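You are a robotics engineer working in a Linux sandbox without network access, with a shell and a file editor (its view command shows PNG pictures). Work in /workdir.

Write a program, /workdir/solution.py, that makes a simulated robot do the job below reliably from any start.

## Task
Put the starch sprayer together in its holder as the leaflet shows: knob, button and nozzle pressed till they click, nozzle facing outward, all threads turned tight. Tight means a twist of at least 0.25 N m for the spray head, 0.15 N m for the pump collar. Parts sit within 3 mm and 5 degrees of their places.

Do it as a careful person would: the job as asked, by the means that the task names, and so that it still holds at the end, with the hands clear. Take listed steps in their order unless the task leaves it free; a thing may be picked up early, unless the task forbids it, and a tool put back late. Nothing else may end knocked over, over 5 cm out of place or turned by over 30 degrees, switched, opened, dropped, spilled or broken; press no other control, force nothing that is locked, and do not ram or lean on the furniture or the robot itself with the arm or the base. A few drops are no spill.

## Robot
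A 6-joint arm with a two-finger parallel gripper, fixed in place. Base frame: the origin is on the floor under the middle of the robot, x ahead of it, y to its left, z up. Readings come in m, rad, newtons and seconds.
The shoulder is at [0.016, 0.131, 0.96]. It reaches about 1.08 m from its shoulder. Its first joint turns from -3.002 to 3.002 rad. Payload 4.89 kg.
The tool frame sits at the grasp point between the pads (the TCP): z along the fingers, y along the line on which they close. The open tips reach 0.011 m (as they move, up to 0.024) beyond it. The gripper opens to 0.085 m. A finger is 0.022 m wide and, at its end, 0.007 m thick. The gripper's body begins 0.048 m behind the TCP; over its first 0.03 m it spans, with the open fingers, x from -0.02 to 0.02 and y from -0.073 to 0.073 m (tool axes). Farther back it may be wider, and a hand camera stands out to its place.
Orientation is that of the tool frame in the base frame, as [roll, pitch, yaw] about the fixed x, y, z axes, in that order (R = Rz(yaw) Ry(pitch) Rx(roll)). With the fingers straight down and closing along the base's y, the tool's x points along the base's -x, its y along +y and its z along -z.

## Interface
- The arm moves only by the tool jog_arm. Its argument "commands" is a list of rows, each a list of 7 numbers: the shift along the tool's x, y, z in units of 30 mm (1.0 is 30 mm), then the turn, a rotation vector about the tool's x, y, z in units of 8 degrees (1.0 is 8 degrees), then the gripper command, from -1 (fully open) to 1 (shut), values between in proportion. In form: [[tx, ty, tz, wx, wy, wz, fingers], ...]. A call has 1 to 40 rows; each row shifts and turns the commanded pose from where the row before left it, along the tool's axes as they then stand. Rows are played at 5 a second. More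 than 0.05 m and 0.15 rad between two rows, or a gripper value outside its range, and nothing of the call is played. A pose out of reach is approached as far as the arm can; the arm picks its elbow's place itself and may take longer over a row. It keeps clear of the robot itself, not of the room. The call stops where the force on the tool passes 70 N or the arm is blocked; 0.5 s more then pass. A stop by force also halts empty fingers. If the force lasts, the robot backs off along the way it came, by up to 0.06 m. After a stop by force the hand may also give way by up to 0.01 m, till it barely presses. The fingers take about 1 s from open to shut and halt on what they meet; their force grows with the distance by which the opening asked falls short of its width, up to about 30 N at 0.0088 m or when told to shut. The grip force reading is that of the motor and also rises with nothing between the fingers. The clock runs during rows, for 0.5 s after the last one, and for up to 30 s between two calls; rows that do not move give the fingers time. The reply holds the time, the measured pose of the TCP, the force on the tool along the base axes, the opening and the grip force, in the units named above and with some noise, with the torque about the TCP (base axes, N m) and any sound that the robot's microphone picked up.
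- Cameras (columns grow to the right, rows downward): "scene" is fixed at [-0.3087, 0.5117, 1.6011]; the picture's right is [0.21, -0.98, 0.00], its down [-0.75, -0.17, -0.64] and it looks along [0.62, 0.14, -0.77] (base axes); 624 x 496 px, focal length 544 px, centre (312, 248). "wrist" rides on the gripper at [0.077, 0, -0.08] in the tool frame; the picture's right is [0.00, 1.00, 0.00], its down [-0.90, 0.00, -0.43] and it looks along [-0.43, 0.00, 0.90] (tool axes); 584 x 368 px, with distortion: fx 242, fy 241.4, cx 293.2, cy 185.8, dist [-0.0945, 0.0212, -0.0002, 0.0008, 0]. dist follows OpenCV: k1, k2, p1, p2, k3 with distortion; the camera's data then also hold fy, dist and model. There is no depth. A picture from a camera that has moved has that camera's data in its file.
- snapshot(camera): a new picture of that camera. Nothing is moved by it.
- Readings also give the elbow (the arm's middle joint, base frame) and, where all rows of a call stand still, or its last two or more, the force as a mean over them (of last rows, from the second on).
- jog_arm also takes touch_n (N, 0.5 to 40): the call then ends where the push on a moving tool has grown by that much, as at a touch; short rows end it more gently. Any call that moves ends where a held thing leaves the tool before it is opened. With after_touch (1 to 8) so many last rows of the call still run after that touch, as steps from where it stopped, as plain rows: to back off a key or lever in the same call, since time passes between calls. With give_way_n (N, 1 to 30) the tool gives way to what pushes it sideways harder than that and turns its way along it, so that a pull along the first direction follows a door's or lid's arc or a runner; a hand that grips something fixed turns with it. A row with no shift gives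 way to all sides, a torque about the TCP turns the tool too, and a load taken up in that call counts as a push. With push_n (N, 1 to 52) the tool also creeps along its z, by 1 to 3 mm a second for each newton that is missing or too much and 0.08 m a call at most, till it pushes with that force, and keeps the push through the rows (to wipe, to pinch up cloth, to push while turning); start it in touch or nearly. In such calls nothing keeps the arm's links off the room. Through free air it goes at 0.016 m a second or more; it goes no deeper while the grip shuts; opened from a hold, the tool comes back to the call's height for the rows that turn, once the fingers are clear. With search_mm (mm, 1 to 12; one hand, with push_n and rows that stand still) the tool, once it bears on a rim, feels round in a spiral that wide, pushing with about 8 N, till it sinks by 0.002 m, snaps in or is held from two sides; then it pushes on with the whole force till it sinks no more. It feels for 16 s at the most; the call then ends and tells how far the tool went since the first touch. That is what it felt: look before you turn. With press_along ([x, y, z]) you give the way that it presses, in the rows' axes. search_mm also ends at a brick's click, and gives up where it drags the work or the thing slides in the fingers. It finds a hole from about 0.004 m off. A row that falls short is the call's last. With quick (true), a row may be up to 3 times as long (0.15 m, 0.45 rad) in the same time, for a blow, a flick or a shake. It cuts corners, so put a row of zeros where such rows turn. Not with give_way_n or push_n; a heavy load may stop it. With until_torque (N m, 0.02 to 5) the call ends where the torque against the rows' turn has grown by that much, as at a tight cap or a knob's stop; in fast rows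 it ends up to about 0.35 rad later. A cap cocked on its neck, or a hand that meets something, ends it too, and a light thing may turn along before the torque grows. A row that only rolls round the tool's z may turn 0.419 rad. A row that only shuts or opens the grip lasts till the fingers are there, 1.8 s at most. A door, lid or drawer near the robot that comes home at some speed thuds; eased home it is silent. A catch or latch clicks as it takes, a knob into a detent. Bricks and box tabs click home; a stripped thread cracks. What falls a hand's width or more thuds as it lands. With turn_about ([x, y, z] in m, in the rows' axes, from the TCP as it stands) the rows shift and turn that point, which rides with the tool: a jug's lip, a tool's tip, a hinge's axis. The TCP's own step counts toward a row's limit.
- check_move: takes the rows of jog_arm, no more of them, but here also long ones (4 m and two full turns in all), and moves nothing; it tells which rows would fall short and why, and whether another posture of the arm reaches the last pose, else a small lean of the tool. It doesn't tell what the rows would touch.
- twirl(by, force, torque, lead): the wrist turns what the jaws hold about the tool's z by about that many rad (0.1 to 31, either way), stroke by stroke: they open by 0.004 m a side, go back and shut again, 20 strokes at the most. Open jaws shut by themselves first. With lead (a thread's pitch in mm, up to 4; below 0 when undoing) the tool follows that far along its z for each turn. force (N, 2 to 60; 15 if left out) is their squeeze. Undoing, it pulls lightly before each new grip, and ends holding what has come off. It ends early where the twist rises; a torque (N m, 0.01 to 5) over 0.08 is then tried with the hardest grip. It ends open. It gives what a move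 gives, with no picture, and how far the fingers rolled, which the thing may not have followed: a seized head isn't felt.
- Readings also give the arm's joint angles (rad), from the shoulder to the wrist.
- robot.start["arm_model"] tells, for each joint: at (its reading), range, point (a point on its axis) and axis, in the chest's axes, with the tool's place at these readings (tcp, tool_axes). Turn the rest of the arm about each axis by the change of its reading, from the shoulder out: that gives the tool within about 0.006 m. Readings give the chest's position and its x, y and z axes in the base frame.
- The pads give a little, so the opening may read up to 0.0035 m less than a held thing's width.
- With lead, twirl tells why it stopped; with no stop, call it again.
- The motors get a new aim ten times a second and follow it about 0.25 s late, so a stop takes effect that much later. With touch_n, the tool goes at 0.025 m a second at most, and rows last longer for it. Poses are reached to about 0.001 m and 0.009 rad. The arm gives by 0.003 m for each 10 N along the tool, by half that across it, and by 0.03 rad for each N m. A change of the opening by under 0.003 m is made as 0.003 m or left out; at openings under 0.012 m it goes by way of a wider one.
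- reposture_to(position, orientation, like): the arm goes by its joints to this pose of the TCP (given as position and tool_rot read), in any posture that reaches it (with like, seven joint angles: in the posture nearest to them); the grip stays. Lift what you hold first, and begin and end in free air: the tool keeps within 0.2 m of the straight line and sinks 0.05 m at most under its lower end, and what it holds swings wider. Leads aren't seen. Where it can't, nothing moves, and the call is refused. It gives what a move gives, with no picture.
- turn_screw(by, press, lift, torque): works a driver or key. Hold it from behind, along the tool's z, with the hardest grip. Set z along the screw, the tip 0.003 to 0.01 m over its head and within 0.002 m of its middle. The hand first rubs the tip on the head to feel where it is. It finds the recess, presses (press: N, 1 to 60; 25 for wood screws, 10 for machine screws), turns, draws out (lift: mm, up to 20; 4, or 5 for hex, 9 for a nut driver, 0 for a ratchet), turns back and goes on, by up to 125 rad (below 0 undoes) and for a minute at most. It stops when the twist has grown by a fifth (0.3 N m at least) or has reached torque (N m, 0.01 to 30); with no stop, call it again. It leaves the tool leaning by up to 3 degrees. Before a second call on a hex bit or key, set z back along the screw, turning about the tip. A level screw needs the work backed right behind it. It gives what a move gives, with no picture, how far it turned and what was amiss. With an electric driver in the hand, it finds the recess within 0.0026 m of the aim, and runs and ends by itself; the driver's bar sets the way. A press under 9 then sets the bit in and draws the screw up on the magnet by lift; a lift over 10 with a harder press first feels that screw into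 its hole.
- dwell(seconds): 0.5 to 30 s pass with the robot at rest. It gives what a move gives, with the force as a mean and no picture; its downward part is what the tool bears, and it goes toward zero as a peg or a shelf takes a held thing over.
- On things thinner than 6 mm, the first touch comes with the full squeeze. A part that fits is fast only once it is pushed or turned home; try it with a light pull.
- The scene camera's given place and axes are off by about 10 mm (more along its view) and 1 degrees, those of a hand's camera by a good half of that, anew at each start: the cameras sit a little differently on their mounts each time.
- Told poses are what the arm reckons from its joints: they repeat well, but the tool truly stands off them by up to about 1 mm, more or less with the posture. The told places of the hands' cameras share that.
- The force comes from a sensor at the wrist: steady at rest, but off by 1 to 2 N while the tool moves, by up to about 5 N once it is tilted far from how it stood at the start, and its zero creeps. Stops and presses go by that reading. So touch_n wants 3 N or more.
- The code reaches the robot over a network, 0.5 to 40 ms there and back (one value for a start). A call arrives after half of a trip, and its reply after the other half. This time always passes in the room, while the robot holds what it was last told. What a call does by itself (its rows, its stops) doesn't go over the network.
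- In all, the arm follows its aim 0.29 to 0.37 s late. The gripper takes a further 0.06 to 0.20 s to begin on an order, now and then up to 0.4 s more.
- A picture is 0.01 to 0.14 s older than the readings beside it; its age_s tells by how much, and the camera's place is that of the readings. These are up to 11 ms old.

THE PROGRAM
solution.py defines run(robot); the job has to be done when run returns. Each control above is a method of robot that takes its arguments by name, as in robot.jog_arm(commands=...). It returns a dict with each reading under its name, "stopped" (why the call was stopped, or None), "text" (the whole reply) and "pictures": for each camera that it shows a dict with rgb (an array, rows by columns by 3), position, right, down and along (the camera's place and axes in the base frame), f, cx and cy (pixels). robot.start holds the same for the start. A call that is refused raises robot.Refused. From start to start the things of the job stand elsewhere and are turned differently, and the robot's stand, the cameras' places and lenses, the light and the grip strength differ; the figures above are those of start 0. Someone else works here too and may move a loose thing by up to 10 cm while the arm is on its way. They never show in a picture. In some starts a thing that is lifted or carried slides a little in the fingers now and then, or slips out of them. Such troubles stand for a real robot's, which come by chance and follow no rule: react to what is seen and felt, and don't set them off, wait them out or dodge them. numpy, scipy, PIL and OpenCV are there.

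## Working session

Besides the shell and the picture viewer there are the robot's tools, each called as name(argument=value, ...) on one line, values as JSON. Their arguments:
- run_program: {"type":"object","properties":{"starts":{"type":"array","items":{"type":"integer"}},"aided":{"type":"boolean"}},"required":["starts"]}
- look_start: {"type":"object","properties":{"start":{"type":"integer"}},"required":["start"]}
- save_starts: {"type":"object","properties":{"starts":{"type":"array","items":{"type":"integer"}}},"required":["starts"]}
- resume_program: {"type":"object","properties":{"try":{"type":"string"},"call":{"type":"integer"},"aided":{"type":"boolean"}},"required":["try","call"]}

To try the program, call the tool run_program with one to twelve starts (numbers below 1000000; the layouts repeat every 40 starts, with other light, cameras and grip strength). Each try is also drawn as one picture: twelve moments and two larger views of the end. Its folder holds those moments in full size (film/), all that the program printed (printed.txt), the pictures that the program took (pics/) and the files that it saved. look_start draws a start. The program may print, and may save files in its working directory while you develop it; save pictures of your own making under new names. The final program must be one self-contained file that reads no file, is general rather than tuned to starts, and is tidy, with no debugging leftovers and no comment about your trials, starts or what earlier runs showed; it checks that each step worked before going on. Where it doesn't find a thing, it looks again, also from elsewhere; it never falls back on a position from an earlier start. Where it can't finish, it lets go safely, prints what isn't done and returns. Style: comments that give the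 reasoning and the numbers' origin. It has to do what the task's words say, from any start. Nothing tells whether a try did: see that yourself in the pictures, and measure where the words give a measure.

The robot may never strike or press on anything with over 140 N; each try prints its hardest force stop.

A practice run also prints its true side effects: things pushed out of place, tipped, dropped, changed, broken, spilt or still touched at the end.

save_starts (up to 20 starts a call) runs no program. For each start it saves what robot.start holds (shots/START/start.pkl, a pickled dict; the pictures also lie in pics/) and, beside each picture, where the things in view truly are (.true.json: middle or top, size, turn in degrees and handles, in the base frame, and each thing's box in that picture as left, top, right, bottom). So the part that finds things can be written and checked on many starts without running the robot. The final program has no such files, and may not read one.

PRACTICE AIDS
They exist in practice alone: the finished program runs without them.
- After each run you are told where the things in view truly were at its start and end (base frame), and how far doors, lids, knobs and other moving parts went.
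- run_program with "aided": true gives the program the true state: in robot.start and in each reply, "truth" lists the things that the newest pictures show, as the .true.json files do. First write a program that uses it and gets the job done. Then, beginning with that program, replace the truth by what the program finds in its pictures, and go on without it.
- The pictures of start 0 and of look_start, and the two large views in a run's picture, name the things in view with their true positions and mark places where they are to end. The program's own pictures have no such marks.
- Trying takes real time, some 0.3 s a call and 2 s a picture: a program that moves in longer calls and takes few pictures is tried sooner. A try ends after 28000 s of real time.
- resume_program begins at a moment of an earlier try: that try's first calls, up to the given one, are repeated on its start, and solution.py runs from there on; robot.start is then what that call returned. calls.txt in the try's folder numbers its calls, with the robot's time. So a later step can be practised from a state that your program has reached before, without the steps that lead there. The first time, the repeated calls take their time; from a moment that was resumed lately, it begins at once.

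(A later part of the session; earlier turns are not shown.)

run_program(starts=[770,771,772,773,774,775,776,777,778,779])

```text
start 770: the program ran to its end; ended at 1068 s after 569 calls; force stops 0; side effects: none; picture: runs/050_start770/film.png
truly, at the start (base frame, m): dip tube middle [0.382, 0.547, 0.791], turned -137.0 degrees; sealing ring middle [0.405, 0.625, 0.756], turned 0.0 degrees; pump barrel middle [0.375, 0.809, 0.785], turned 53.0 degrees; pump plunger middle [0.145, 0.83, 0.8], turned 0.0 degrees; spray head middle [0.485, 0.846, 0.765], turned -51.0 degrees; pump collar middle [0.499, 0.611, 0.749], turned 44.0 degrees; pump knob middle [0.128, 0.587, 0.75], turned 140.0 degrees; thumb button middle [0.019, 0.688, 0.749], turned 132.0 degrees; spray nozzle middle [0.549, 0.736, 0.75], turned -153.0 degrees; starch bottle middle [0.295, 0.71, 0.803], turned 0.0 degrees
truly, at the end (base frame, m): spray head middle [0.289, 0.71, 0.867], turned 2.0 degrees; pump collar middle [0.295, 0.71, 0.889], turned 51.0 degrees; pump knob middle [0.294, 0.711, 0.919], turned 146.0 degrees; thumb button middle [0.245, 0.708, 0.87], turned 116.0 degrees; spray nozzle middle [0.354, 0.713, 0.883], turned 3.0 degrees; starch bottle middle [0.295, 0.71, 0.803], turned 1.0 degrees; blue plug middle [0.02, 0.776, 0.746], turned 0.0 degrees; leaflet middle [0.315, 1.029, 0.873], turned 0.0 degrees; brown plug middle [-0.046, 0.776, 0.746], turned 0.0 degrees; brown lead middle [-0.08, 0.703, 0.743]
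the dip tube is fitted
the sealing ring is fitted
the spray head is fitted
the pump barrel is fitted
the pump plunger is fitted
the pump collar is fitted
the pump knob is not where it was thought to be
the pump knob left the fingers
the pump knob is fitted
the thumb button is fitted
the spray nozzle is fitted
the sprayer is put together

start 771: the program ran to its end; ended at 959 s after 521 calls; force stops 0; side effects: none; picture: runs/050_start771/film.png
truly, at the start (base frame, m): dip tube middle [0.154, 0.538, 0.791], turned 38.0 degrees; sealing ring middle [0.355, 0.675, 0.756], turned 0.0 degrees; pump barrel middle [0.024, 0.905, 0.785], turned 84.0 degrees; pump plunger middle [0.095, 0.88, 0.8], turned 0.0 degrees; spray head middle [0.443, 0.777, 0.765], turned -150.0 degrees; pump collar middle [0.275, 0.62, 0.749], turned -97.0 degrees; pump knob middle [0.377, 0.528, 0.75], turned -145.0 degrees; thumb button middle [0.136, 0.659, 0.749], turned -99.0 degrees; spray nozzle middle [0.155, 0.608, 0.75], turned -140.0 degrees
truly, at the end (base frame, m): spray head middle [0.239, 0.76, 0.867], turned -1.0 degrees; pump collar middle [0.245, 0.76, 0.889], turned -115.0 degrees; pump knob middle [0.244, 0.759, 0.919], turned -130.0 degrees; thumb button middle [0.195, 0.761, 0.87], turned -69.0 degrees; spray nozzle middle [0.304, 0.759, 0.883], turned -1.0 degrees; starch bottle middle [0.245, 0.76, 0.803], turned 1.0 degrees; blue plug middle [-0.03, 0.826, 0.746], turned 0.0 degrees; leaflet middle [0.26, 1.062, 0.873], turned 3.0 degrees; brown plug middle [-0.096, 0.826, 0.746], turned 0.0 degrees; brown lead middle [-0.13, 0.753, 0.743]
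the dip tube is fitted
the sealing ring is fitted
the spray head is fitted
the pump barrel is fitted
the pump plunger is fitted
the pump collar is not where it was thought to be
the pump collar is fitted
the pump knob is fitted
the thumb button is fitted
the spray nozzle is fitted
the sprayer is put together

start 772: the program ran to its end; ended at 961 s after 502 calls; force stops 0; side effects: none; picture: runs/050_start772/film.png
truly, at the start (base frame, m): dip tube middle [0.151, 0.544, 0.791], turned -145.0 degrees; sealing ring middle [0.355, 0.675, 0.756], turned 0.0 degrees; pump barrel middle [0.043, 0.894, 0.785], turned 45.0 degrees; pump plunger middle [0.095, 0.88, 0.8], turned 0.0 degrees; spray head middle [0.372, 0.815, 0.765], turned 66.0 degrees; pump collar middle [0.474, 0.911, 0.749], turned 179.0 degrees; pump knob middle [0.334, 0.553, 0.75], turned -150.0 degrees; thumb button middle [0.466, 0.811, 0.749], turned 68.0 degrees; spray nozzle middle [0.182, 0.914, 0.75], turned 21.0 degrees; brown lead middle [-0.13, 0.753, 0.743]; yellow lead middle [-0.255, 0.754, 0.743]
truly, at the end (base frame, m): spray head middle [0.239, 0.76, 0.867], turned 1.0 degrees; pump collar middle [0.244, 0.76, 0.889], turned 168.0 degrees; pump knob middle [0.244, 0.761, 0.919], turned -136.0 degrees; thumb button middle [0.194, 0.76, 0.87], turned 52.0 degrees; spray nozzle middle [0.304, 0.761, 0.883], turned 1.0 degrees; starch bottle middle [0.244, 0.76, 0.803], turned 0.0 degrees; blue plug middle [-0.03, 0.826, 0.746], turned 0.0 degrees; leaflet middle [0.291, 1.064, 0.873], turned -2.0 degrees; brown plug middle [-0.096, 0.826, 0.746], turned 0.0 degrees; brown lead middle [-0.13, 0.753, 0.743]
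the dip tube is fitted
the sealing ring is fitted
the spray head is fitted
the pump barrel is fitted
the pump plunger is fitted
the pump collar is fitted
the pump knob is fitted
the thumb button is fitted
the spray nozzle is fitted
the sprayer is put together

start 773: the program ran to its end; ended at 1077 s after 551 calls; force stops 0; side effects: none; picture: runs/050_start773/film.png
truly, at the start (base frame, m): dip tube middle [0.443, 0.425, 0.791], turned -127.0 degrees; sealing ring middle [0.702, 0.196, 0.756], turned -46.0 degrees; pump barrel middle [0.58, 0.513, 0.785], turned 3.0 degrees; pump plunger middle [0.654, 0.52, 0.8], turned -45.0 degrees; spray head middle [0.72, 0.408, 0.765], turned 135.0 degrees; pump collar middle [0.86, 0.304, 0.749], turned -16.0 degrees; pump knob middle [0.569, 0.152, 0.75], turned 120.0 degrees; thumb button middle [0.772, 0.197, 0.749], turned -126.0 degrees; spray nozzle middle [0.569, 0.255, 0.75], turned 155.0 degrees; brown lead middle [0.405, 0.589, 0.743]; yellow lead middle [0.317, 0.678, 0.743]; brown plug middle [0.481, 0.616, 0.746], turned -45.0 degrees; blue plug middle [0.527, 0.57, 0.746], turned -45.0 degrees; brown plug middle [0.433, 0.664, 0.746], turned -45.0 degrees
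truly, at the end (base frame, m): spray head middle [0.671, 0.333, 0.867], turned -44.0 degrees; pump collar middle [0.675, 0.329, 0.889], turned -25.0 degrees; pump knob middle [0.675, 0.329, 0.919], turned 136.0 degrees; thumb button middle [0.639, 0.364, 0.87], turned 175.0 degrees; spray nozzle middle [0.718, 0.288, 0.883], turned -44.0 degrees; starch bottle middle [0.675, 0.329, 0.803], turned -44.0 degrees; leaflet middle [0.886, 0.509, 0.873], turned -46.0 degrees; blue plug middle [0.527, 0.57, 0.746], turned -45.0 degrees; brown plug middle [0.481, 0.616, 0.746], turned -45.0 degrees; brown lead middle [0.405, 0.589, 0.743]
the dip tube is fitted
the sealing ring is fitted
the spray head is fitted
the pump barrel sticks 12 mm over its seat
the pump barrel is not where it was thought to be
the pump barrel is fitted
the pump plunger is fitted
the pump collar is fitted
the pump knob is fitted
the thumb button is fitted
the spray nozzle is fitted
the sprayer is put together

start 774: the program ran to its end; ended at 963 s after 526 calls; force stops 0; side effects: none; picture: runs/050_start774/film.png
truly, at the start (base frame, m): dip tube middle [0.437, 0.326, 0.791], turned -138.0 degrees; sealing ring middle [0.622, 0.262, 0.756], turned -45.0 degrees; pump barrel middle [0.529, 0.291, 0.785], turned 36.0 degrees; pump plunger middle [0.583, 0.59, 0.8], turned -45.0 degrees; spray head middle [0.697, 0.492, 0.765], turned 78.0 degrees; pump collar middle [0.525, 0.438, 0.749], turned 129.0 degrees; pump knob middle [0.779, 0.288, 0.75], turned 34.0 degrees; thumb button middle [0.398, 0.538, 0.749], turned 139.0 degrees; spray nozzle middle [0.391, 0.455, 0.75], turned 161.0 degrees; brown lead middle [0.335, 0.66, 0.743]; yellow lead middle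 [0.246, 0.749, 0.743]; brown plug middle [0.41, 0.687, 0.746], turned -45.0 degrees; brown plug middle [0.362, 0.735, 0.746], turned -45.0 degrees
truly, at the end (base frame, m): spray head middle [0.6, 0.403, 0.867], turned -44.0 degrees; pump collar middle [0.604, 0.4, 0.889], turned 117.0 degrees; pump knob middle [0.605, 0.4, 0.919], turned 49.0 degrees; thumb button middle [0.568, 0.434, 0.87], turned 109.0 degrees; spray nozzle middle [0.647, 0.358, 0.883], turned -46.0 degrees; starch bottle middle [0.604, 0.4, 0.803], turned -44.0 degrees; blue plug middle [0.457, 0.64, 0.746], turned -45.0 degrees; leaflet middle [0.844, 0.611, 0.873], turned -45.0 degrees; brown plug middle [0.41, 0.687, 0.746], turned -45.0 degrees; brown lead middle [0.335, 0.66, 0.743]
the dip tube is fitted
the sealing ring is fitted
moving the pump collar to a free spot
the spray head is fitted
the pump barrel is fitted
the pump plunger is fitted
the pump collar is fitted
the pump knob is fitted
the thumb button is fitted
the spray nozzle is fitted
the sprayer is put together

start 775: the program ran to its end; ended at 1267 s after 656 calls; force stops 0; side effects: none; picture: runs/050_start775/film.png
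truly, at the start (base frame, m): dip tube middle [0.093, 0.532, 0.791], turned 170.0 degrees; sealing ring middle [0.255, 0.575, 0.756], turned 0.0 degrees; pump barrel middle [-0.007, 0.49, 0.785], turned -76.0 degrees; pump plunger middle [-0.005, 0.78, 0.8], turned 0.0 degrees; spray head middle [0.28, 0.732, 0.765], turned -41.0 degrees; pump collar middle [0.266, 0.467, 0.749], turned -42.0 degrees; pump knob middle [0.323, 0.63, 0.75], turned -8.0 degrees; thumb button middle [0.052, 0.604, 0.749], turned -8.0 degrees; spray nozzle middle [0.11, 0.784, 0.75], turned -18.0 degrees; starch bottle middle [0.145, 0.66, 0.803], turned 0.0 degrees
truly, at the end (base frame, m): spray head middle [0.139, 0.66, 0.867], turned 1.0 degrees; pump collar middle [0.145, 0.66, 0.889], turned -37.0 degrees; pump knob middle [0.145, 0.66, 0.919], turned 7.0 degrees; thumb button middle [0.095, 0.659, 0.87], turned -9.0 degrees; spray nozzle middle [0.204, 0.662, 0.883], turned 1.0 degrees; starch bottle middle [0.145, 0.66, 0.803], turned 1.0 degrees; leaflet middle [0.135, 0.944, 0.873], turned -5.0 degrees; blue plug middle [-0.13, 0.726, 0.746], turned 0.0 degrees; brown plug middle [-0.196, 0.726, 0.746], turned 0.0 degrees; brown lead middle [-0.23, 0.653, 0.743]
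the dip tube is fitted
the sealing ring is fitted
the spray head is fitted
the pump barrel sticks 13 mm over its seat
the pump barrel is not where it was thought to be
moving the pump barrel to a free spot
the pump barrel is fitted
the pump plunger is fitted
the pump collar is fitted
the pump knob is fitted
the thumb button is fitted
the spray nozzle is fitted
the sprayer is put together

start 776: the program ran to its end; ended at 1829 s after 621 calls; force stops 0; side effects: none; picture: runs/050_start776/film.png
truly, at the start (base frame, m): dip tube middle [0.631, 0.25, 0.791], turned -87.0 degrees; sealing ring middle [0.728, 0.226, 0.756], turned -45.0 degrees; pump barrel middle [0.65, 0.614, 0.785], turned 45.0 degrees; pump plunger middle [0.689, 0.555, 0.8], turned -45.0 degrees; spray head middle [0.827, 0.307, 0.765], turned -125.0 degrees; pump collar middle [1.023, 0.293, 0.749], turned -110.0 degrees; pump knob middle [0.794, 0.479, 0.75], turned -6.0 degrees; thumb button middle [0.751, 0.123, 0.749], turned -44.0 degrees; spray nozzle middle [0.601, 0.398, 0.75], turned 39.0 degrees; brown lead middle [0.441, 0.625, 0.743]; yellow lead middle [0.352, 0.713, 0.743]; brown plug middle [0.516, 0.652, 0.746], turned -45.0 degrees; blue plug middle [0.563, 0.605, 0.746], turned -45.0 degrees; brown plug middle [0.468, 0.7, 0.746], turned -45.0 degrees; yellow plug middle [0.428, 0.74, 0.746], turned -45.0 degrees
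truly, at the end (base frame, m): pump barrel middle [0.711, 0.365, 0.85], turned 19.0 degrees; pump plunger middle [0.712, 0.365, 0.864], turned -60.0 degrees; spray head middle [0.707, 0.369, 0.867], turned -45.0 degrees; pump collar middle [1.049, 0.318, 0.749], turned -122.0 degrees; pump knob middle [0.794, 0.479, 0.75], turned -6.0 degrees; thumb button middle [0.751, 0.123, 0.749], turned -44.0 degrees; starch bottle middle [0.711, 0.365, 0.803], turned -45.0 degrees; blue plug middle [0.563, 0.605, 0.746], turned -45.0 degrees; leaflet middle [0.93, 0.578, 0.873], turned -46.0 degrees; brown plug middle [0.516, 0.652, 0.746], turned -45.0 degrees; brown lead middle [0.441, 0.625, 0.743]
the dip tube is fitted
the sealing ring is fitted
moving the spray nozzle to a free spot
the spray head is fitted
the pump barrel is fitted
the pump plunger is fitted
drawing the pump collar into the open
drawing the pump collar into the open
drawing the pump collar into the open
the hand can't get at the pump collar
the hand can't get at the pump collar
the hand can't get at the pump collar
the hand can't get at the pump collar
the hand can't get at the pump collar
the hand can't get at the pump collar
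the hand can't get at the pump collar
the hand can't get at the pump collar
the hand can't get at the pump collar
the hand can't get at the pump collar
the hand can't get at the pump collar
the hand can't get at the pump collar
the hand can't get at the pump collar
the hand can't get at the pump collar
the hand can't get at the pump collar
the hand can't get at the pump collar
the hand can't get at the pump collar
the hand can't get at the pump collar
the hand can't get at the pump collar
the hand can't get at the pump collar
the hand can't get at the pump collar
the pump collar could not be fitted
not done: pump collar, pump knob, thumb button, spray nozzle

start 777: the program ran to its end; ended at 1118 s after 599 calls; force stops 0; side effects: none; picture: runs/050_start777/film.png
truly, at the start (base frame, m): dip tube middle [0.169, 0.538, 0.791], turned -112.0 degrees; sealing ring middle [0.305, 0.625, 0.756], turned 0.0 degrees; pump barrel middle [0.235, 0.814, 0.785], turned -152.0 degrees; pump plunger middle [0.045, 0.83, 0.8], turned 0.0 degrees; spray head middle [0.33, 0.798, 0.765], turned 83.0 degrees; pump collar middle [0.408, 0.67, 0.749], turned 145.0 degrees; pump knob middle [0.058, 0.592, 0.75], turned 52.0 degrees; thumb button middle [0.243, 0.54, 0.749], turned -134.0 degrees; spray nozzle middle [0.228, 0.598, 0.75], turned 40.0 degrees; brown lead middle [-0.18, 0.703, 0.743]; blue plug middle [-0.08, 0.776, 0.746], turned 0.0 degrees; brown plug middle [-0.146, 0.776, 0.746], turned 0.0 degrees; brown plug middle [-0.214, 0.776, 0.746], turned 0.0 degrees; starch bottle middle [0.195, 0.71, 0.803], turned 0.0 degrees; yellow lead middle [-0.305, 0.704, 0.743]; yellow plug middle [-0.271, 0.776, 0.746], turned 0.0 degrees
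truly, at the end (base frame, m): spray head middle [0.189, 0.709, 0.867], turned 0.0 degrees; pump collar middle [0.195, 0.709, 0.889], turned 151.0 degrees; pump knob middle [0.195, 0.71, 0.919], turned 35.0 degrees; thumb button middle [0.145, 0.709, 0.87], turned -136.0 degrees; spray nozzle middle [0.254, 0.71, 0.883], turned 1.0 degrees; starch bottle middle [0.195, 0.709, 0.803], turned 0.0 degrees; blue plug middle [-0.08, 0.776, 0.746], turned 0.0 degrees; leaflet middle [0.176, 1.022, 0.873], turned 0.0 degrees; brown plug middle [-0.146, 0.776, 0.746], turned 0.0 degrees; brown lead middle [-0.18, 0.703, 0.743]
the dip tube is fitted
the sealing ring lies on the rim
the sealing ring is fitted
the spray head is fitted
the pump barrel is fitted
the pump plunger is fitted
the pump collar is fitted
the pump knob is fitted
the thumb button is not where it was thought to be
moving the thumb button to a free spot
the thumb button is fitted
the spray nozzle is fitted
the sprayer is put together

start 778: the program ran to its end; ended at 1096 s after 620 calls; force stops 0; side effects: none; picture: runs/050_start778/film.png
truly, at the start (base frame, m): dip tube middle [0.757, 0.382, 0.791], turned 69.0 degrees; sealing ring middle [0.732, 0.088, 0.756], turned -43.0 degrees; pump barrel middle [0.652, 0.492, 0.785], turned 3.0 degrees; pump plunger middle [0.689, 0.414, 0.8], turned -45.0 degrees; spray head middle [0.863, 0.248, 0.765], turned -31.0 degrees; pump collar middle [0.904, 0.119, 0.749], turned -1.0 degrees; pump knob middle [0.594, 0.15, 0.75], turned -175.0 degrees; thumb button middle [0.523, 0.238, 0.749], turned 168.0 degrees; spray nozzle middle [0.717, 0.332, 0.75], turned -154.0 degrees
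truly, at the end (base frame, m): spray head middle [0.707, 0.226, 0.867], turned -45.0 degrees; pump collar middle [0.711, 0.222, 0.889], turned -15.0 degrees; pump knob middle [0.711, 0.222, 0.919], turned -177.0 degrees; thumb button middle [0.675, 0.257, 0.87], turned -99.0 degrees; spray nozzle middle [0.754, 0.18, 0.883], turned -43.0 degrees; starch bottle middle [0.711, 0.222, 0.803], turned -45.0 degrees; blue plug middle [0.563, 0.464, 0.746], turned -45.0 degrees; leaflet middle [0.913, 0.46, 0.873], turned -47.0 degrees; brown plug middle [0.516, 0.511, 0.746], turned -45.0 degrees; brown lead middle [0.44, 0.483, 0.743]
the dip tube is fitted
the sealing ring lies on the rim
the sealing ring is fitted
the spray head is fitted
the pump barrel is fitted
the pump plunger is fitted
the pump collar is fitted
the pump knob is fitted
the thumb button is not where it was thought to be
the thumb button is fitted
the spray nozzle is fitted
the sprayer is put together

start 779: the program ran to its end; ended at 945 s after 505 calls; force stops 0; side effects: none; picture: runs/050_start779/film.png
truly, at the start (base frame, m): dip tube middle [0.204, 0.661, 0.791], turned -136.0 degrees; sealing ring middle [0.405, 0.625, 0.756], turned 0.0 degrees; pump barrel middle [0.102, 0.844, 0.785], turned -131.0 degrees; pump plunger middle [0.145, 0.83, 0.8], turned 0.0 degrees; spray head middle [0.443, 0.806, 0.765], turned 7.0 degrees; pump collar middle [0.465, 0.708, 0.749], turned 89.0 degrees; pump knob middle [0.329, 0.568, 0.75], turned 178.0 degrees; thumb button middle [0.392, 0.709, 0.749], turned 5.0 degrees; spray nozzle middle [0.216, 0.818, 0.75], turned 76.0 degrees; brown lead middle [-0.08, 0.703, 0.743]; yellow lead middle [-0.205, 0.704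, 0.743]; brown plug middle [-0.046, 0.776, 0.746], turned 0.0 degrees; brown plug middle [-0.114, 0.776, 0.746], turned 0.0 degrees; yellow plug middle [-0.171, 0.776, 0.746], turned 0.0 degrees; blue plug middle [0.02, 0.776, 0.746], turned 0.0 degrees; yellow plug middle [-0.239, 0.776, 0.746], turned 0.0 degrees
truly, at the end (base frame, m): spray head middle [0.289, 0.71, 0.867], turned 0.0 degrees; pump collar middle [0.294, 0.71, 0.889], turned 87.0 degrees; pump knob middle [0.294, 0.709, 0.919], turned -169.0 degrees; thumb button middle [0.244, 0.71, 0.87], turned 64.0 degrees; spray nozzle middle [0.354, 0.71, 0.883], turned 1.0 degrees; starch bottle middle [0.294, 0.71, 0.803], turned 0.0 degrees; leaflet middle [0.337, 1.0, 0.873], turned 4.0 degrees; blue plug middle [0.02, 0.776, 0.746], turned 0.0 degrees; brown plug middle [-0.046, 0.776, 0.746], turned 0.0 degrees; brown lead middle [-0.08, 0.703, 0.743]
the dip tube is fitted
the sealing ring is fitted
the spray head is fitted
the pump barrel is fitted
the pump plunger is fitted
the pump collar is fitted
the pump knob is fitted
the thumb button is fitted
the spray nozzle is fitted
the sprayer is put together
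```

View /workdir/runs/050_start776/film.png

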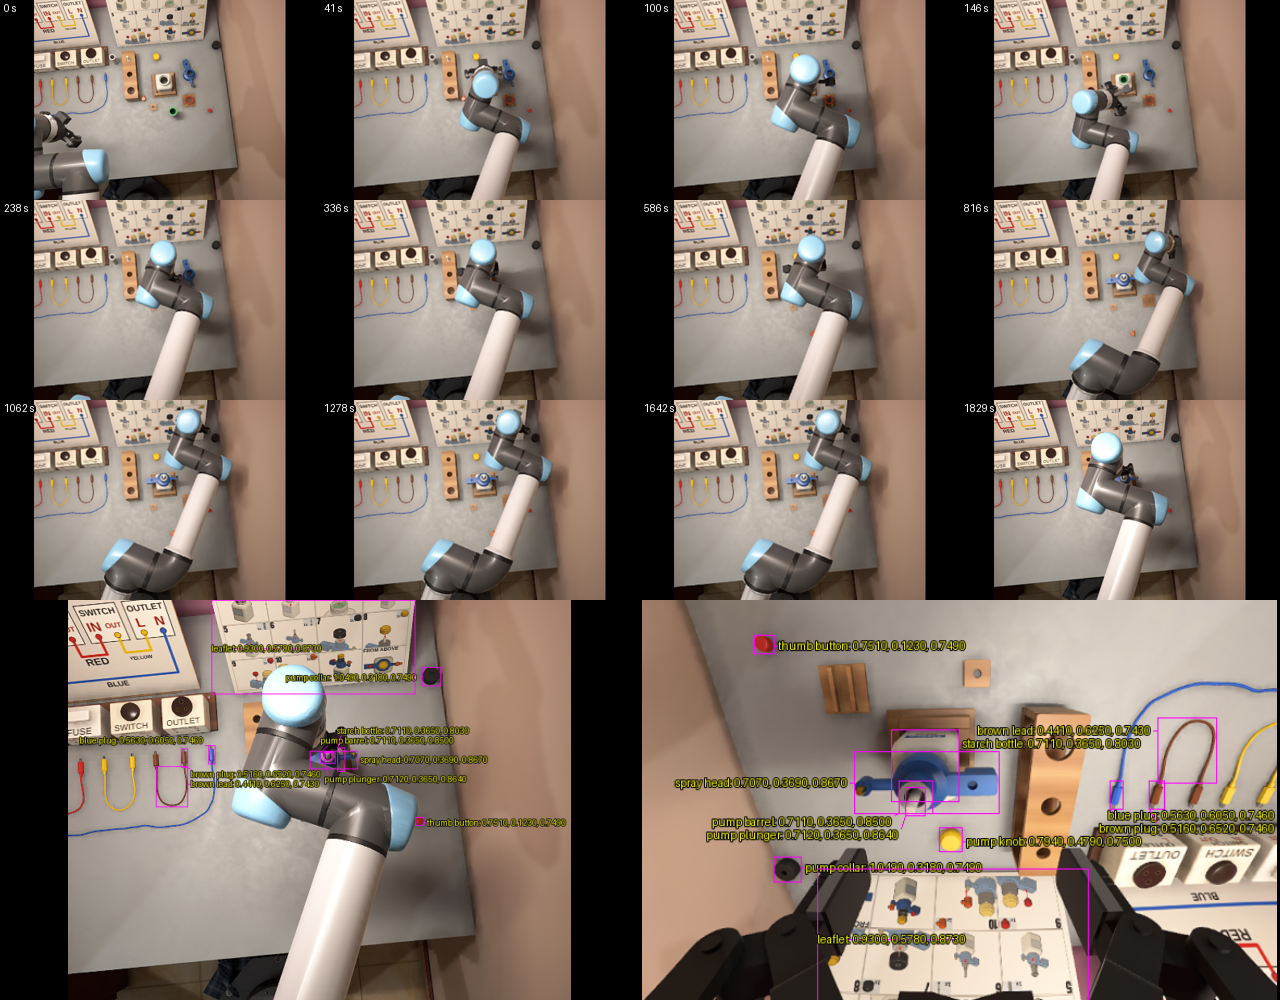

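```bash
cd /workdir && cat src/70*.py; cat tmp/c1.py tmp/v1.py
```

```text
# ---------------------------------------------------------------- choosing how to take a part and put it down
# Costs have no unit: 1 is about as unwelcome as a 30 degree tilt of the hand, or 4 mm of room instead of plenty.

LIFT = 60  # with the way back along the fingers, enough to draw the plunger out of the rack


@dataclass
class Grasp:
    tool: np.ndarray  # the tool's pose in the part's axes
    width: float
    opening: float  # of the jaws on the way in
    back: float  # the length of that way, along the fingers
    cost: float


@dataclass
class Goals:
    """Poses in which a part may be let go, what each costs, and from how high it has to be lowered there."""
    poses: np.ndarray
    costs: np.ndarray
    lowered: float


def squared(part, T):
    """A round part's pose spun so that its y axis lies level, or along the bench's if it stands on end."""
    if not part.round:
        return T
    return T @ about("z", np.arctan2(T[2, 1], T[2, 0]) if abs(T[2, 2]) < 0.999 else -heading(T) * np.sign(T[2, 2]))


def tried(tools, failed):
    """How often each tool pose, or one much like it, has come to nothing. What has failed is tried otherwise."""
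    return sum((length((tools - tool)[:, :3, 3]) < 8) & (angle_between(tools, tool) < 25 * DEG) for tool in failed)


def ways_to_hold(part, hold, T, failed):
    """Tool poses in the part's axes for one hold on the part at T, cheapest first, and their costs."""
    side, tilt, bite, aside, flip = grid(np.arange(0, 360, 10) * DEG, np.arange(-180, 180, 10) * DEG,
                                         (3, 5, 8, 12), (0, -4, 4, -7, 7, -9, 9), (0, np.pi) if hold.shift else (0,))
    contact = about("z", side) @ pose((0, hold.shift, hold.height))
    G = (contact @ DOWN @ about("y", tilt) @ along("x", aside) @ along("z", bite - tip_reach(hold.width))
         @ about("z", flip))
    # Best is a grip from straight above, with level jaws, centred on the pads and near the part's middle.
    slant, slope = lean(T @ G @ DOWN), np.abs((T @ G)[:, 2, 1])
    lever = length(((T @ contact)[:, :3, 3] - carry(T, part.middle[None]))[:, :2])
    costs = (np.abs(tilt) / (45 * DEG) + (np.abs(tilt) > DEG) + (slant / (35 * DEG)) ** 2 + 6 * slope
             + np.abs(bite - hold.bite) / 4 + np.abs(aside) / 3 + lever / 25 + 0.5 * part.holds.index(hold))
    costs += 3 * tried(T @ G, failed)
    fine = (slant < 72 * DEG) & (slope < 0.4)
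    if hold.shift:  # the inner pad bridges the ring only with both its corners in
        fine &= (aside == 0) & (bite * np.cos(tilt) - 11 * np.abs(np.sin(tilt)) > 2)
    order = [k for k in np.argsort(costs, kind="stable") if fine[k]]
    return G[order], costs[order]


def strain(arm, tools):
    """The cost of a wrist near the end of its roll, which is at 3.05 rad."""
    return 2 * ramp(np.abs(arm.joints(tools)[..., 5]), 2.6, 3)


def workable(up):
    """Whether, with "up" lying like this in the tool's axes, the fingers neither point up nor close from below."""
    return (up[..., 2] < 0.1) & (np.abs(up[..., 1]) < 0.4)


def placing(arm, grip, width, goals, things):
    """The cheapest way to bring a part, held at `grip` in the tool frame, to one of the goals:
    its cost, the tool's pose there and the opening that lets go. None if there is none."""
    tools = goals.poses @ inverse(grip)
    slant = lean(tools @ DOWN)
    costs = goals.costs + (slant / (45 * DEG)) ** 2 + strain(arm, tools)
    costs += 0.15 * np.abs(arm.joints(tools) - arm.joints(arm.tool)).sum(1)
    costs[~workable(tools[:, 2, :3])] = np.inf
    opening = width + 7  # the pads give 3.5 mm, and as much again frees the part
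    # Tool poses, the jaws' opening there, the least room that will do, and how much more room is worth.
    checks = [(tools, width, 0.3, 0), (tools, opening, 0.3, 1), (raised(tools, goals.lowered / 2), width, 2, 1),
              (raised(tools, goals.lowered), width, 4, 1), (tools @ along("z", -30), opening, 4, 1)]
    for poses, jaws, least, weight in checks:
        left = np.flatnonzero(costs < np.inf)
        if not len(left):
            return None
        gaps = in_batches(partial(arm.gap, opening=jaws, things=things), poses[left])
        costs[left] += np.where(gaps > least, weight * 2 / (np.abs(gaps) + 1), np.inf)
    chosen = np.argmin(costs)
    return (costs[chosen], tools[chosen], opening) if costs[chosen] < np.inf else None


def way_in_costs(arm, part, T, G, width, openings, back, things, lifted):
    """For each of the openings, what it costs to reach each of the grasps G, close on the part and lift it out."""
    centres, radii = hand_balls(width)
    fine = clearance(carry(G, centres), radii, [(part, HERE)]) > -1.3  # only the pads' give may overlap the part
    if not part.round:  # a pad that meets a spout or handle turns the part
        fine &= clearance(carry(G, centres), radii, [(Shape(*part.solids[1:]), HERE)]) > 1.5
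    fine[fine] = arm.gap(T @ G[fine], width, things) > 1
    stages = ((0, 0), (10, 0), (back, 0), (back, 30), (back, LIFT))  # back along the fingers, then up
    tools = np.array([raised(T @ G[fine] @ along("z", -out), up) for out, up in stages])
    load = clearance(carry(tools @ inverse(G[fine]), part.skin), 0, things)
    free = (load.min(0) > load[0].clip(max=0) - 1.5) | (not lifted)  # it may touch whatever it stands on or in
    gaps = np.zeros((len(openings), len(G)))
    fine[fine] = free
    for k, opening in enumerate(openings):
        gaps[k, fine] = arm.gap(tools[:, free], opening, things + [(part, T)]).min(0)
    return np.where(gaps > 1, 4 / gaps.clip(min=1) + strain(arm, T @ G), np.inf)


def choose_grasp(arm, part, T, goals, things, failed=(), lifted=True):
    """A cheap grasp on the part at T from which it can be brought to one of the goals, or None."""
    chosen, enough, ends = None, np.inf, {}
    ups = np.unique(goals.poses[:, 2, :3].round(3), axis=0)
    for back, hold in ((back, hold) for back in (25, 80) for hold in part.holds):  # the long way is for under things
        if chosen and chosen.back < back:
            break
        G, costs = ways_to_hold(part, hold, T, failed)
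        fits = workable(ups @ G[:, :3, :3]).any(1)
        G, costs = G[fits], costs[fits]
        for first in range(0, len(G), 72):
            if costs[first] > enough:
                break
            batch, openings = slice(first, first + 72), hold.width + np.array([18, 11, 6])
            options = costs[batch] + way_in_costs(arm, part, T, G[batch], hold.width, openings, back, things, lifted)
            for k in np.argsort(options.min(0))[:12]:
                cost, tool = options[:, k].min(), G[first + k]
                if cost > (chosen.cost if chosen else 1e9):
                    break
                key = np.round(inverse(tool)[:3, 2 * part.round:] + 0.001, 1).tobytes()  # a round part's spin is free
                if key not in ends:
                    ends[key] = placing(arm, inverse(tool), hold.width, goals, things)
                end = ends[key]
                if end and (not chosen or cost + end[0] < chosen.cost):
                    chosen = Grasp(tool, hold.width, openings[np.argmin(options[:, k])], back, cost + end[0])
                    enough = costs[first + k] + 0.4 * (chosen.cost - costs[first + k])  # others will hardly do better
    return chosen


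def seat(step, places):
    """Where the step's part belongs. The head's thread is tight 11.5 degrees beyond two turns, so it starts that
    much round and ends with its spout as the leaflet shows. The nozzle points the same way, outward."""
    x, y, z = carry(places[step.onto], np.array([step.mouth]))[0]
    turn = {HEAD: 11.5 * DEG, NOZZLE: heading(places[step.onto])}.get(step.part, 0)
    return pose((x, y, z - step.depth), turn * UP)


def seat_goals(step, places):
    """The part over its seat: the lower the better, and a round one spun any way."""
    lowest = 0 if step.clicks else step.rests
    height, spin = grid(np.linspace(lowest, step.loose, 14 if step.loose > lowest else 1),
                        np.arange(0, 360, 15) * DEG if step.part.round else [0])
    return Goals(raised(seat(step, places), height) @ about("z", spin), (0.6 if step.clicks else 0.2) * height,
                 step.depth + 15)


def bench_goals(part, tip, things, random):
    """Poses, tipped by this angle, at the roomiest spots of the bench's free front. Slanted fingers reach under a
    small part, so one that won't topple may be let go a little over the bench. Which way a lying part points is left
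    to chance: most ways allow the next grip, but put down as it lay it would be no better off."""
    spots = np.column_stack(grid(np.arange(-160, 161, 20.0), np.arange(-290, -129, 20.0), [20]))
    room = clearance(spots[:, None], 0, [(shape, T) for shape, T in things if shape is not ROOM], 130)
    spots = spots[peaks(room - length(spots - (0, -220, 20)) / 10 + 50, spots, 90, 2)]
    turn, spin = grid(np.arange(0, 360, 20) * DEG, np.arange(0, 360, 10) * DEG if np.sin(tip) > 0.01 else [0])
    poses = (pose(spots)[:, None] @ about("z", turn) @ about("y", tip) @ about("z", spin) @ pose(-part.middle))
    poses = poses.reshape(-1, 4, 4)
    poses = raised(poses, -carry(poses, part.skin)[..., 2].min(1))
    height = carry(poses, part.middle[None])[:, 0, 2]
    falls = np.array([0.0] if tip == 0 and part in (TUBE, BARREL, PLUNGER, BUTTON) else [0, 3, 6, 10, 14])
    costs = (height - height.min()) / 4 + falls[:, None] / 3  # the lower it lies, the surer it stays
    costs += 1.5 * length(poses[:, :3, 2] - about("z", random.uniform(0, 2 * np.pi))[:3, 0]) * np.sin(tip)
    return Goals(raised(poses, falls[:, None]).reshape(-1, 4, 4), costs.ravel(), 30)


def open_ways(part, T, things):
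    """Level directions in which the part can be moved, each with how far it can go, and a cost: the less room it
    leads to for a hand over the part, the more."""
    ways = about("z", np.arange(0, 360, 15) * DEG)[:, :3, 0]
    walls = [(BOUNDS if shape is ROOM else shape, at) for shape, at in things]
    shifts = np.multiply.outer(np.arange(10, 115, 15.0), ways)[:, :, None]
    body = carry(T, part.flesh)
    free = np.cumprod(clearance(body + shifts, 0, walls) > min(0, clearance(body, 0, walls) - 1), 0)
    column = carry(T, part.middle[None]) + np.outer((0, 50, 100), UP)  # up to the head's handle
    room = np.sum(free * clearance(column + shifts, 0, walls, 70), 0)
    return [(ways[k], 15 * free[:, k].sum(), 12 * (1 - room[k] / room.max()))
            for k in peaks(room - 0.3 * room.max(), ways, 0.2, 8)]


def fingertips(turns, opening):
    """The corners of one finger's end, or of both when shut, from the TCP for each of the tool's orientations."""
    across = (opening / 2 if opening else -7, opening / 2 + 7)
    return carry(turns, np.column_stack(grid((-11, 11), across, [tip_reach(opening)])))


def from_behind(part, T, way, opening):
    """Tool poses with a fingertip low down behind the part, the longest strokes that are of use, and costs."""
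    behind, aside, bearing, tilt, spin = grid((4, 12), (0, -8, 8, -14, 14), np.arange(0, 360, 30) * DEG,
                                              np.r_[0, 5, 10:61:10] * DEG, np.arange(0, 360, 15) * DEG)
    turns = about("z", bearing) @ about("y", tilt) @ about("z", spin) @ DOWN
    tips, skin, middle = fingertips(turns, opening), carry(T, part.skin), carry(T, part.middle[None])[0]
    places = middle - tips.mean(1) + np.outer(aside, np.cross(UP, way))
    places += np.outer((skin @ way).min() - behind - (tips @ way).max(1) - places @ way, way)
    places[:, 2] = 0.6 * middle[2] + 0.4 * skin[:, 2].min() - tips[..., 2].min(1)  # under its middle, lest it jam
    corner = np.diff(np.sort(tips @ way)[:, -2:])[:, 0]  # a corner that leads lets the part slip off
    return pose(places) @ turns, behind + 70, tilt / (20 * DEG) + np.abs(aside) / 4 + behind / 5 + corner / 4


def on_its_back(part, T, way, opening):
    """Tool poses with the fingertips on top of the part, the longest strokes that roll it along, and costs."""
    middle = carry(T, part.middle[None])[0]
    body = middle + np.column_stack(grid(np.arange(-20, 21.0), np.arange(-20, 21.0), np.arange(0, 56.0)))
    body = body[part.distance(carry(inverse(T), body)) < 0.3]
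    back = body[np.argmax(body[:, 2] - 0.3 * length((body - middle)[:, :2]))]
    # A rolling part goes half as fast as the tips, so they start as far behind its back as they can.
    behind, aslant, tilt, spin = grid((4, 8, 12, 18), np.arange(-45, 46, 15) * DEG, np.arange(0, 51, 10) * DEG,
                                      np.arange(0, 360, 15) * DEG)
    turns = about("z", np.arctan2(way[1], way[0]) + aslant) @ about("y", tilt) @ about("z", spin) @ DOWN
    tips = fingertips(turns, opening)
    places = back - tips.mean(1)
    places += np.outer(back @ way - behind - (tips @ way).min(1) - places @ way, way)
    places[:, 2] = back[2] - tips[..., 2].min(1)
    costs = tilt / (15 * DEG) + np.abs(aslant) / (20 * DEG) + np.abs(np.sin(2 * spin))
    # The tips have no better hold on it than the bench has, so this does little unless the part can roll that way.
    rolls = part.round * abs(T[:3, 2] @ np.cross(way, UP))
    return pose(places) @ turns, 2 * behind + 6, costs + 16 - 12 * rolls ** 2


def way_to(tool):
    """The stops on the way in to a tight place, from outside along the fingers, to 8 mm over the tool's pose."""
    return [raised(tool, 8) @ along("z", -back) for back in (90, 60, 30, 0)]


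def drawing_out(arm, part, T, things, failed, before):
    """For a part that lies too near something to be gripped: where the tool starts, its stroke towards the open, the
    jaws' opening, and whether they are to bear on the part. None if the hand has no room even for that.
    It is loath to undo the stroke `before`, lest the part be pushed to and fro."""
    if carry(T, part.skin)[:, 2].max() > 90:  # on or in the bottle, it would drag that along; or it stands tall
        return None
    chosen, enough = None, np.inf
    # One finger of the open hand reaches 42 mm farther under something than the shut ones do.
    manners = ((from_behind, WIDEST), (from_behind, 0), (on_its_back, 0))
    for (way, run, cost), (manner, opening) in product(open_ways(part, T, things), manners):
        tools, strokes, costs = manner(part, T, way, opening)
        strokes = strokes.clip(max=run + 10.0)
        costs += cost + strain(arm, tools) + 3 * tried(tools, failed) + 7 * (way @ before < 0) - strokes / 10
        gaps = np.full(len(tools), np.inf)

        def room(poses, obstacles):
            """The hand's clearance at those of the poses that are still in the running."""
            left, found = (gaps > 1.5) & (costs < enough), np.zeros(len(tools))
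            if left.any():
                found[left] = in_batches(partial(arm.gap, opening=opening, things=obstacles), poses[left])
            return found

        stops = way_to(tools)
        for poses in [tools, *stops, *(raised(stops[0], height) for height in (30, 60, 90, 120))]:
            gaps = np.minimum(gaps, room(poses, things + [(part, T)] * (manner is from_behind)))
        along_way = [pose(np.outer(strokes.clip(max=far), way)) @ tools for far in range(10, 91, 10)]
        free = np.cumprod([np.minimum(room(at, things), room(raised(at, 8), things)) > 1.5 for at in along_way], 0)
        reach = np.minimum(strokes, 10 * free.sum(0))
        costs = np.where(free[1], costs + (strokes - reach) / 10 + 6 / gaps.clip(min=1), np.inf)
        k = np.argmin(costs)
        if costs[k] < enough:
            chosen, enough = (tools[k], reach[k] * way, opening, manner is on_its_back), costs[k]
    return chosen
import sys
exec(open('/workdir/dev/off.py').read())
run,a,b=sys.argv[1],int(sys.argv[2]),int(sys.argv[3])
C=pickle.load(open(f'runs/{run}/calls.pkl','rb')); L=pickle.load(open(f'runs/{run}/log.pkl','rb')); e=[e for e in L if 'places' in e][-1]
e['told']=pose(1000*np.array(e['position']),Rotation.from_euler('xyz',e['tool_rot']).as_rotvec()); B=inverse(lbench(e))
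for n,name,tag,kw,r in C:
    if a<=n<=b and 'position' in r:
        T=B@pose(1000*np.array(r['position']),Rotation.from_euler('xyz',r['tool_rot']).as_rotvec())
        print(n,'%.1f'%r['time_s'],name,tag[:18],{k:v for k,v in kw.items() if k!='press_along'},T[:3,3].round(1),'hd %.0f tilt %.0f'%(heading(T)/DEG,lean(T@DOWN)/DEG),'op %.1f'%(1000*r['opening']),np.round(r['wrist_force'],1),r.get('heard') or '',(r['stopped'] or '')[:110])
import sys,glob,cv2,numpy as np,os
run,a,b=sys.argv[1],int(sys.argv[2]),int(sys.argv[3])
F=[f for f in sorted(glob.glob(f'runs/{run}/pics/*_wrist.png')) if a<=int(os.path.basename(f).split('_')[0])<=b]
I=[cv2.putText(cv2.resize(cv2.imread(f),(292,184),interpolation=cv2.INTER_AREA),os.path.basename(f)[:3],(3,14),0,.5,(0,255,0),1) for f in F]
while len(I)%5: I.append(I[0]*0)
cv2.imwrite('tmp/v.png',np.vstack([np.hstack(I[k:k+5]) for k in range(0,len(I),5)]))
```

```bash
cd /workdir && ls shots | tr '\n' ' '; echo; ls shots/16 shots/16/pics; ls runs | grep -E 'start(16|56|216|256|296|336|536|576|616|656|736|776)$'; grep -l choose_grasp dev/*.py tmp/*.py | tr '\n' ' '; cat runs/*_start736/printed.txt | head -30
```

```text
0 1 10 11 12 13 14 15 16 17 18 19 2 20 21 22 23 24 25 26 27 28 29 3 30 31 32 33 34 35 36 37 38 39 4 5 6 7 8 9 
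shots/16:
pics
start.pkl

shots/16/pics:
000_scene.json
000_scene.png
000_scene.true.json
000_wrist.json
000_wrist.png
000_wrist.true.json
016_start56
023_start216
027_start256
029_start296
030_start296
043_start736
050_start776
dev/t1.py tmp/b1.py tmp/b2.py tmp/e1.py tmp/e10.py tmp/e12.py tmp/e6.py tmp/m3.py tmp/m5.py tmp/m6.py tmp/m7.py tmp/solution_042.py tmp/solution_049.py tmp/solution_050.py the dip tube is fitted
the sealing ring lies on the rim
the sealing ring is fitted
moving the spray nozzle to a free spot
the spray head is fitted
the pump barrel is fitted
the pump plunger is fitted
the pump collar is fitted
the pump knob is fitted
the thumb button is fitted
the spray nozzle is fitted
the sprayer is put together
```

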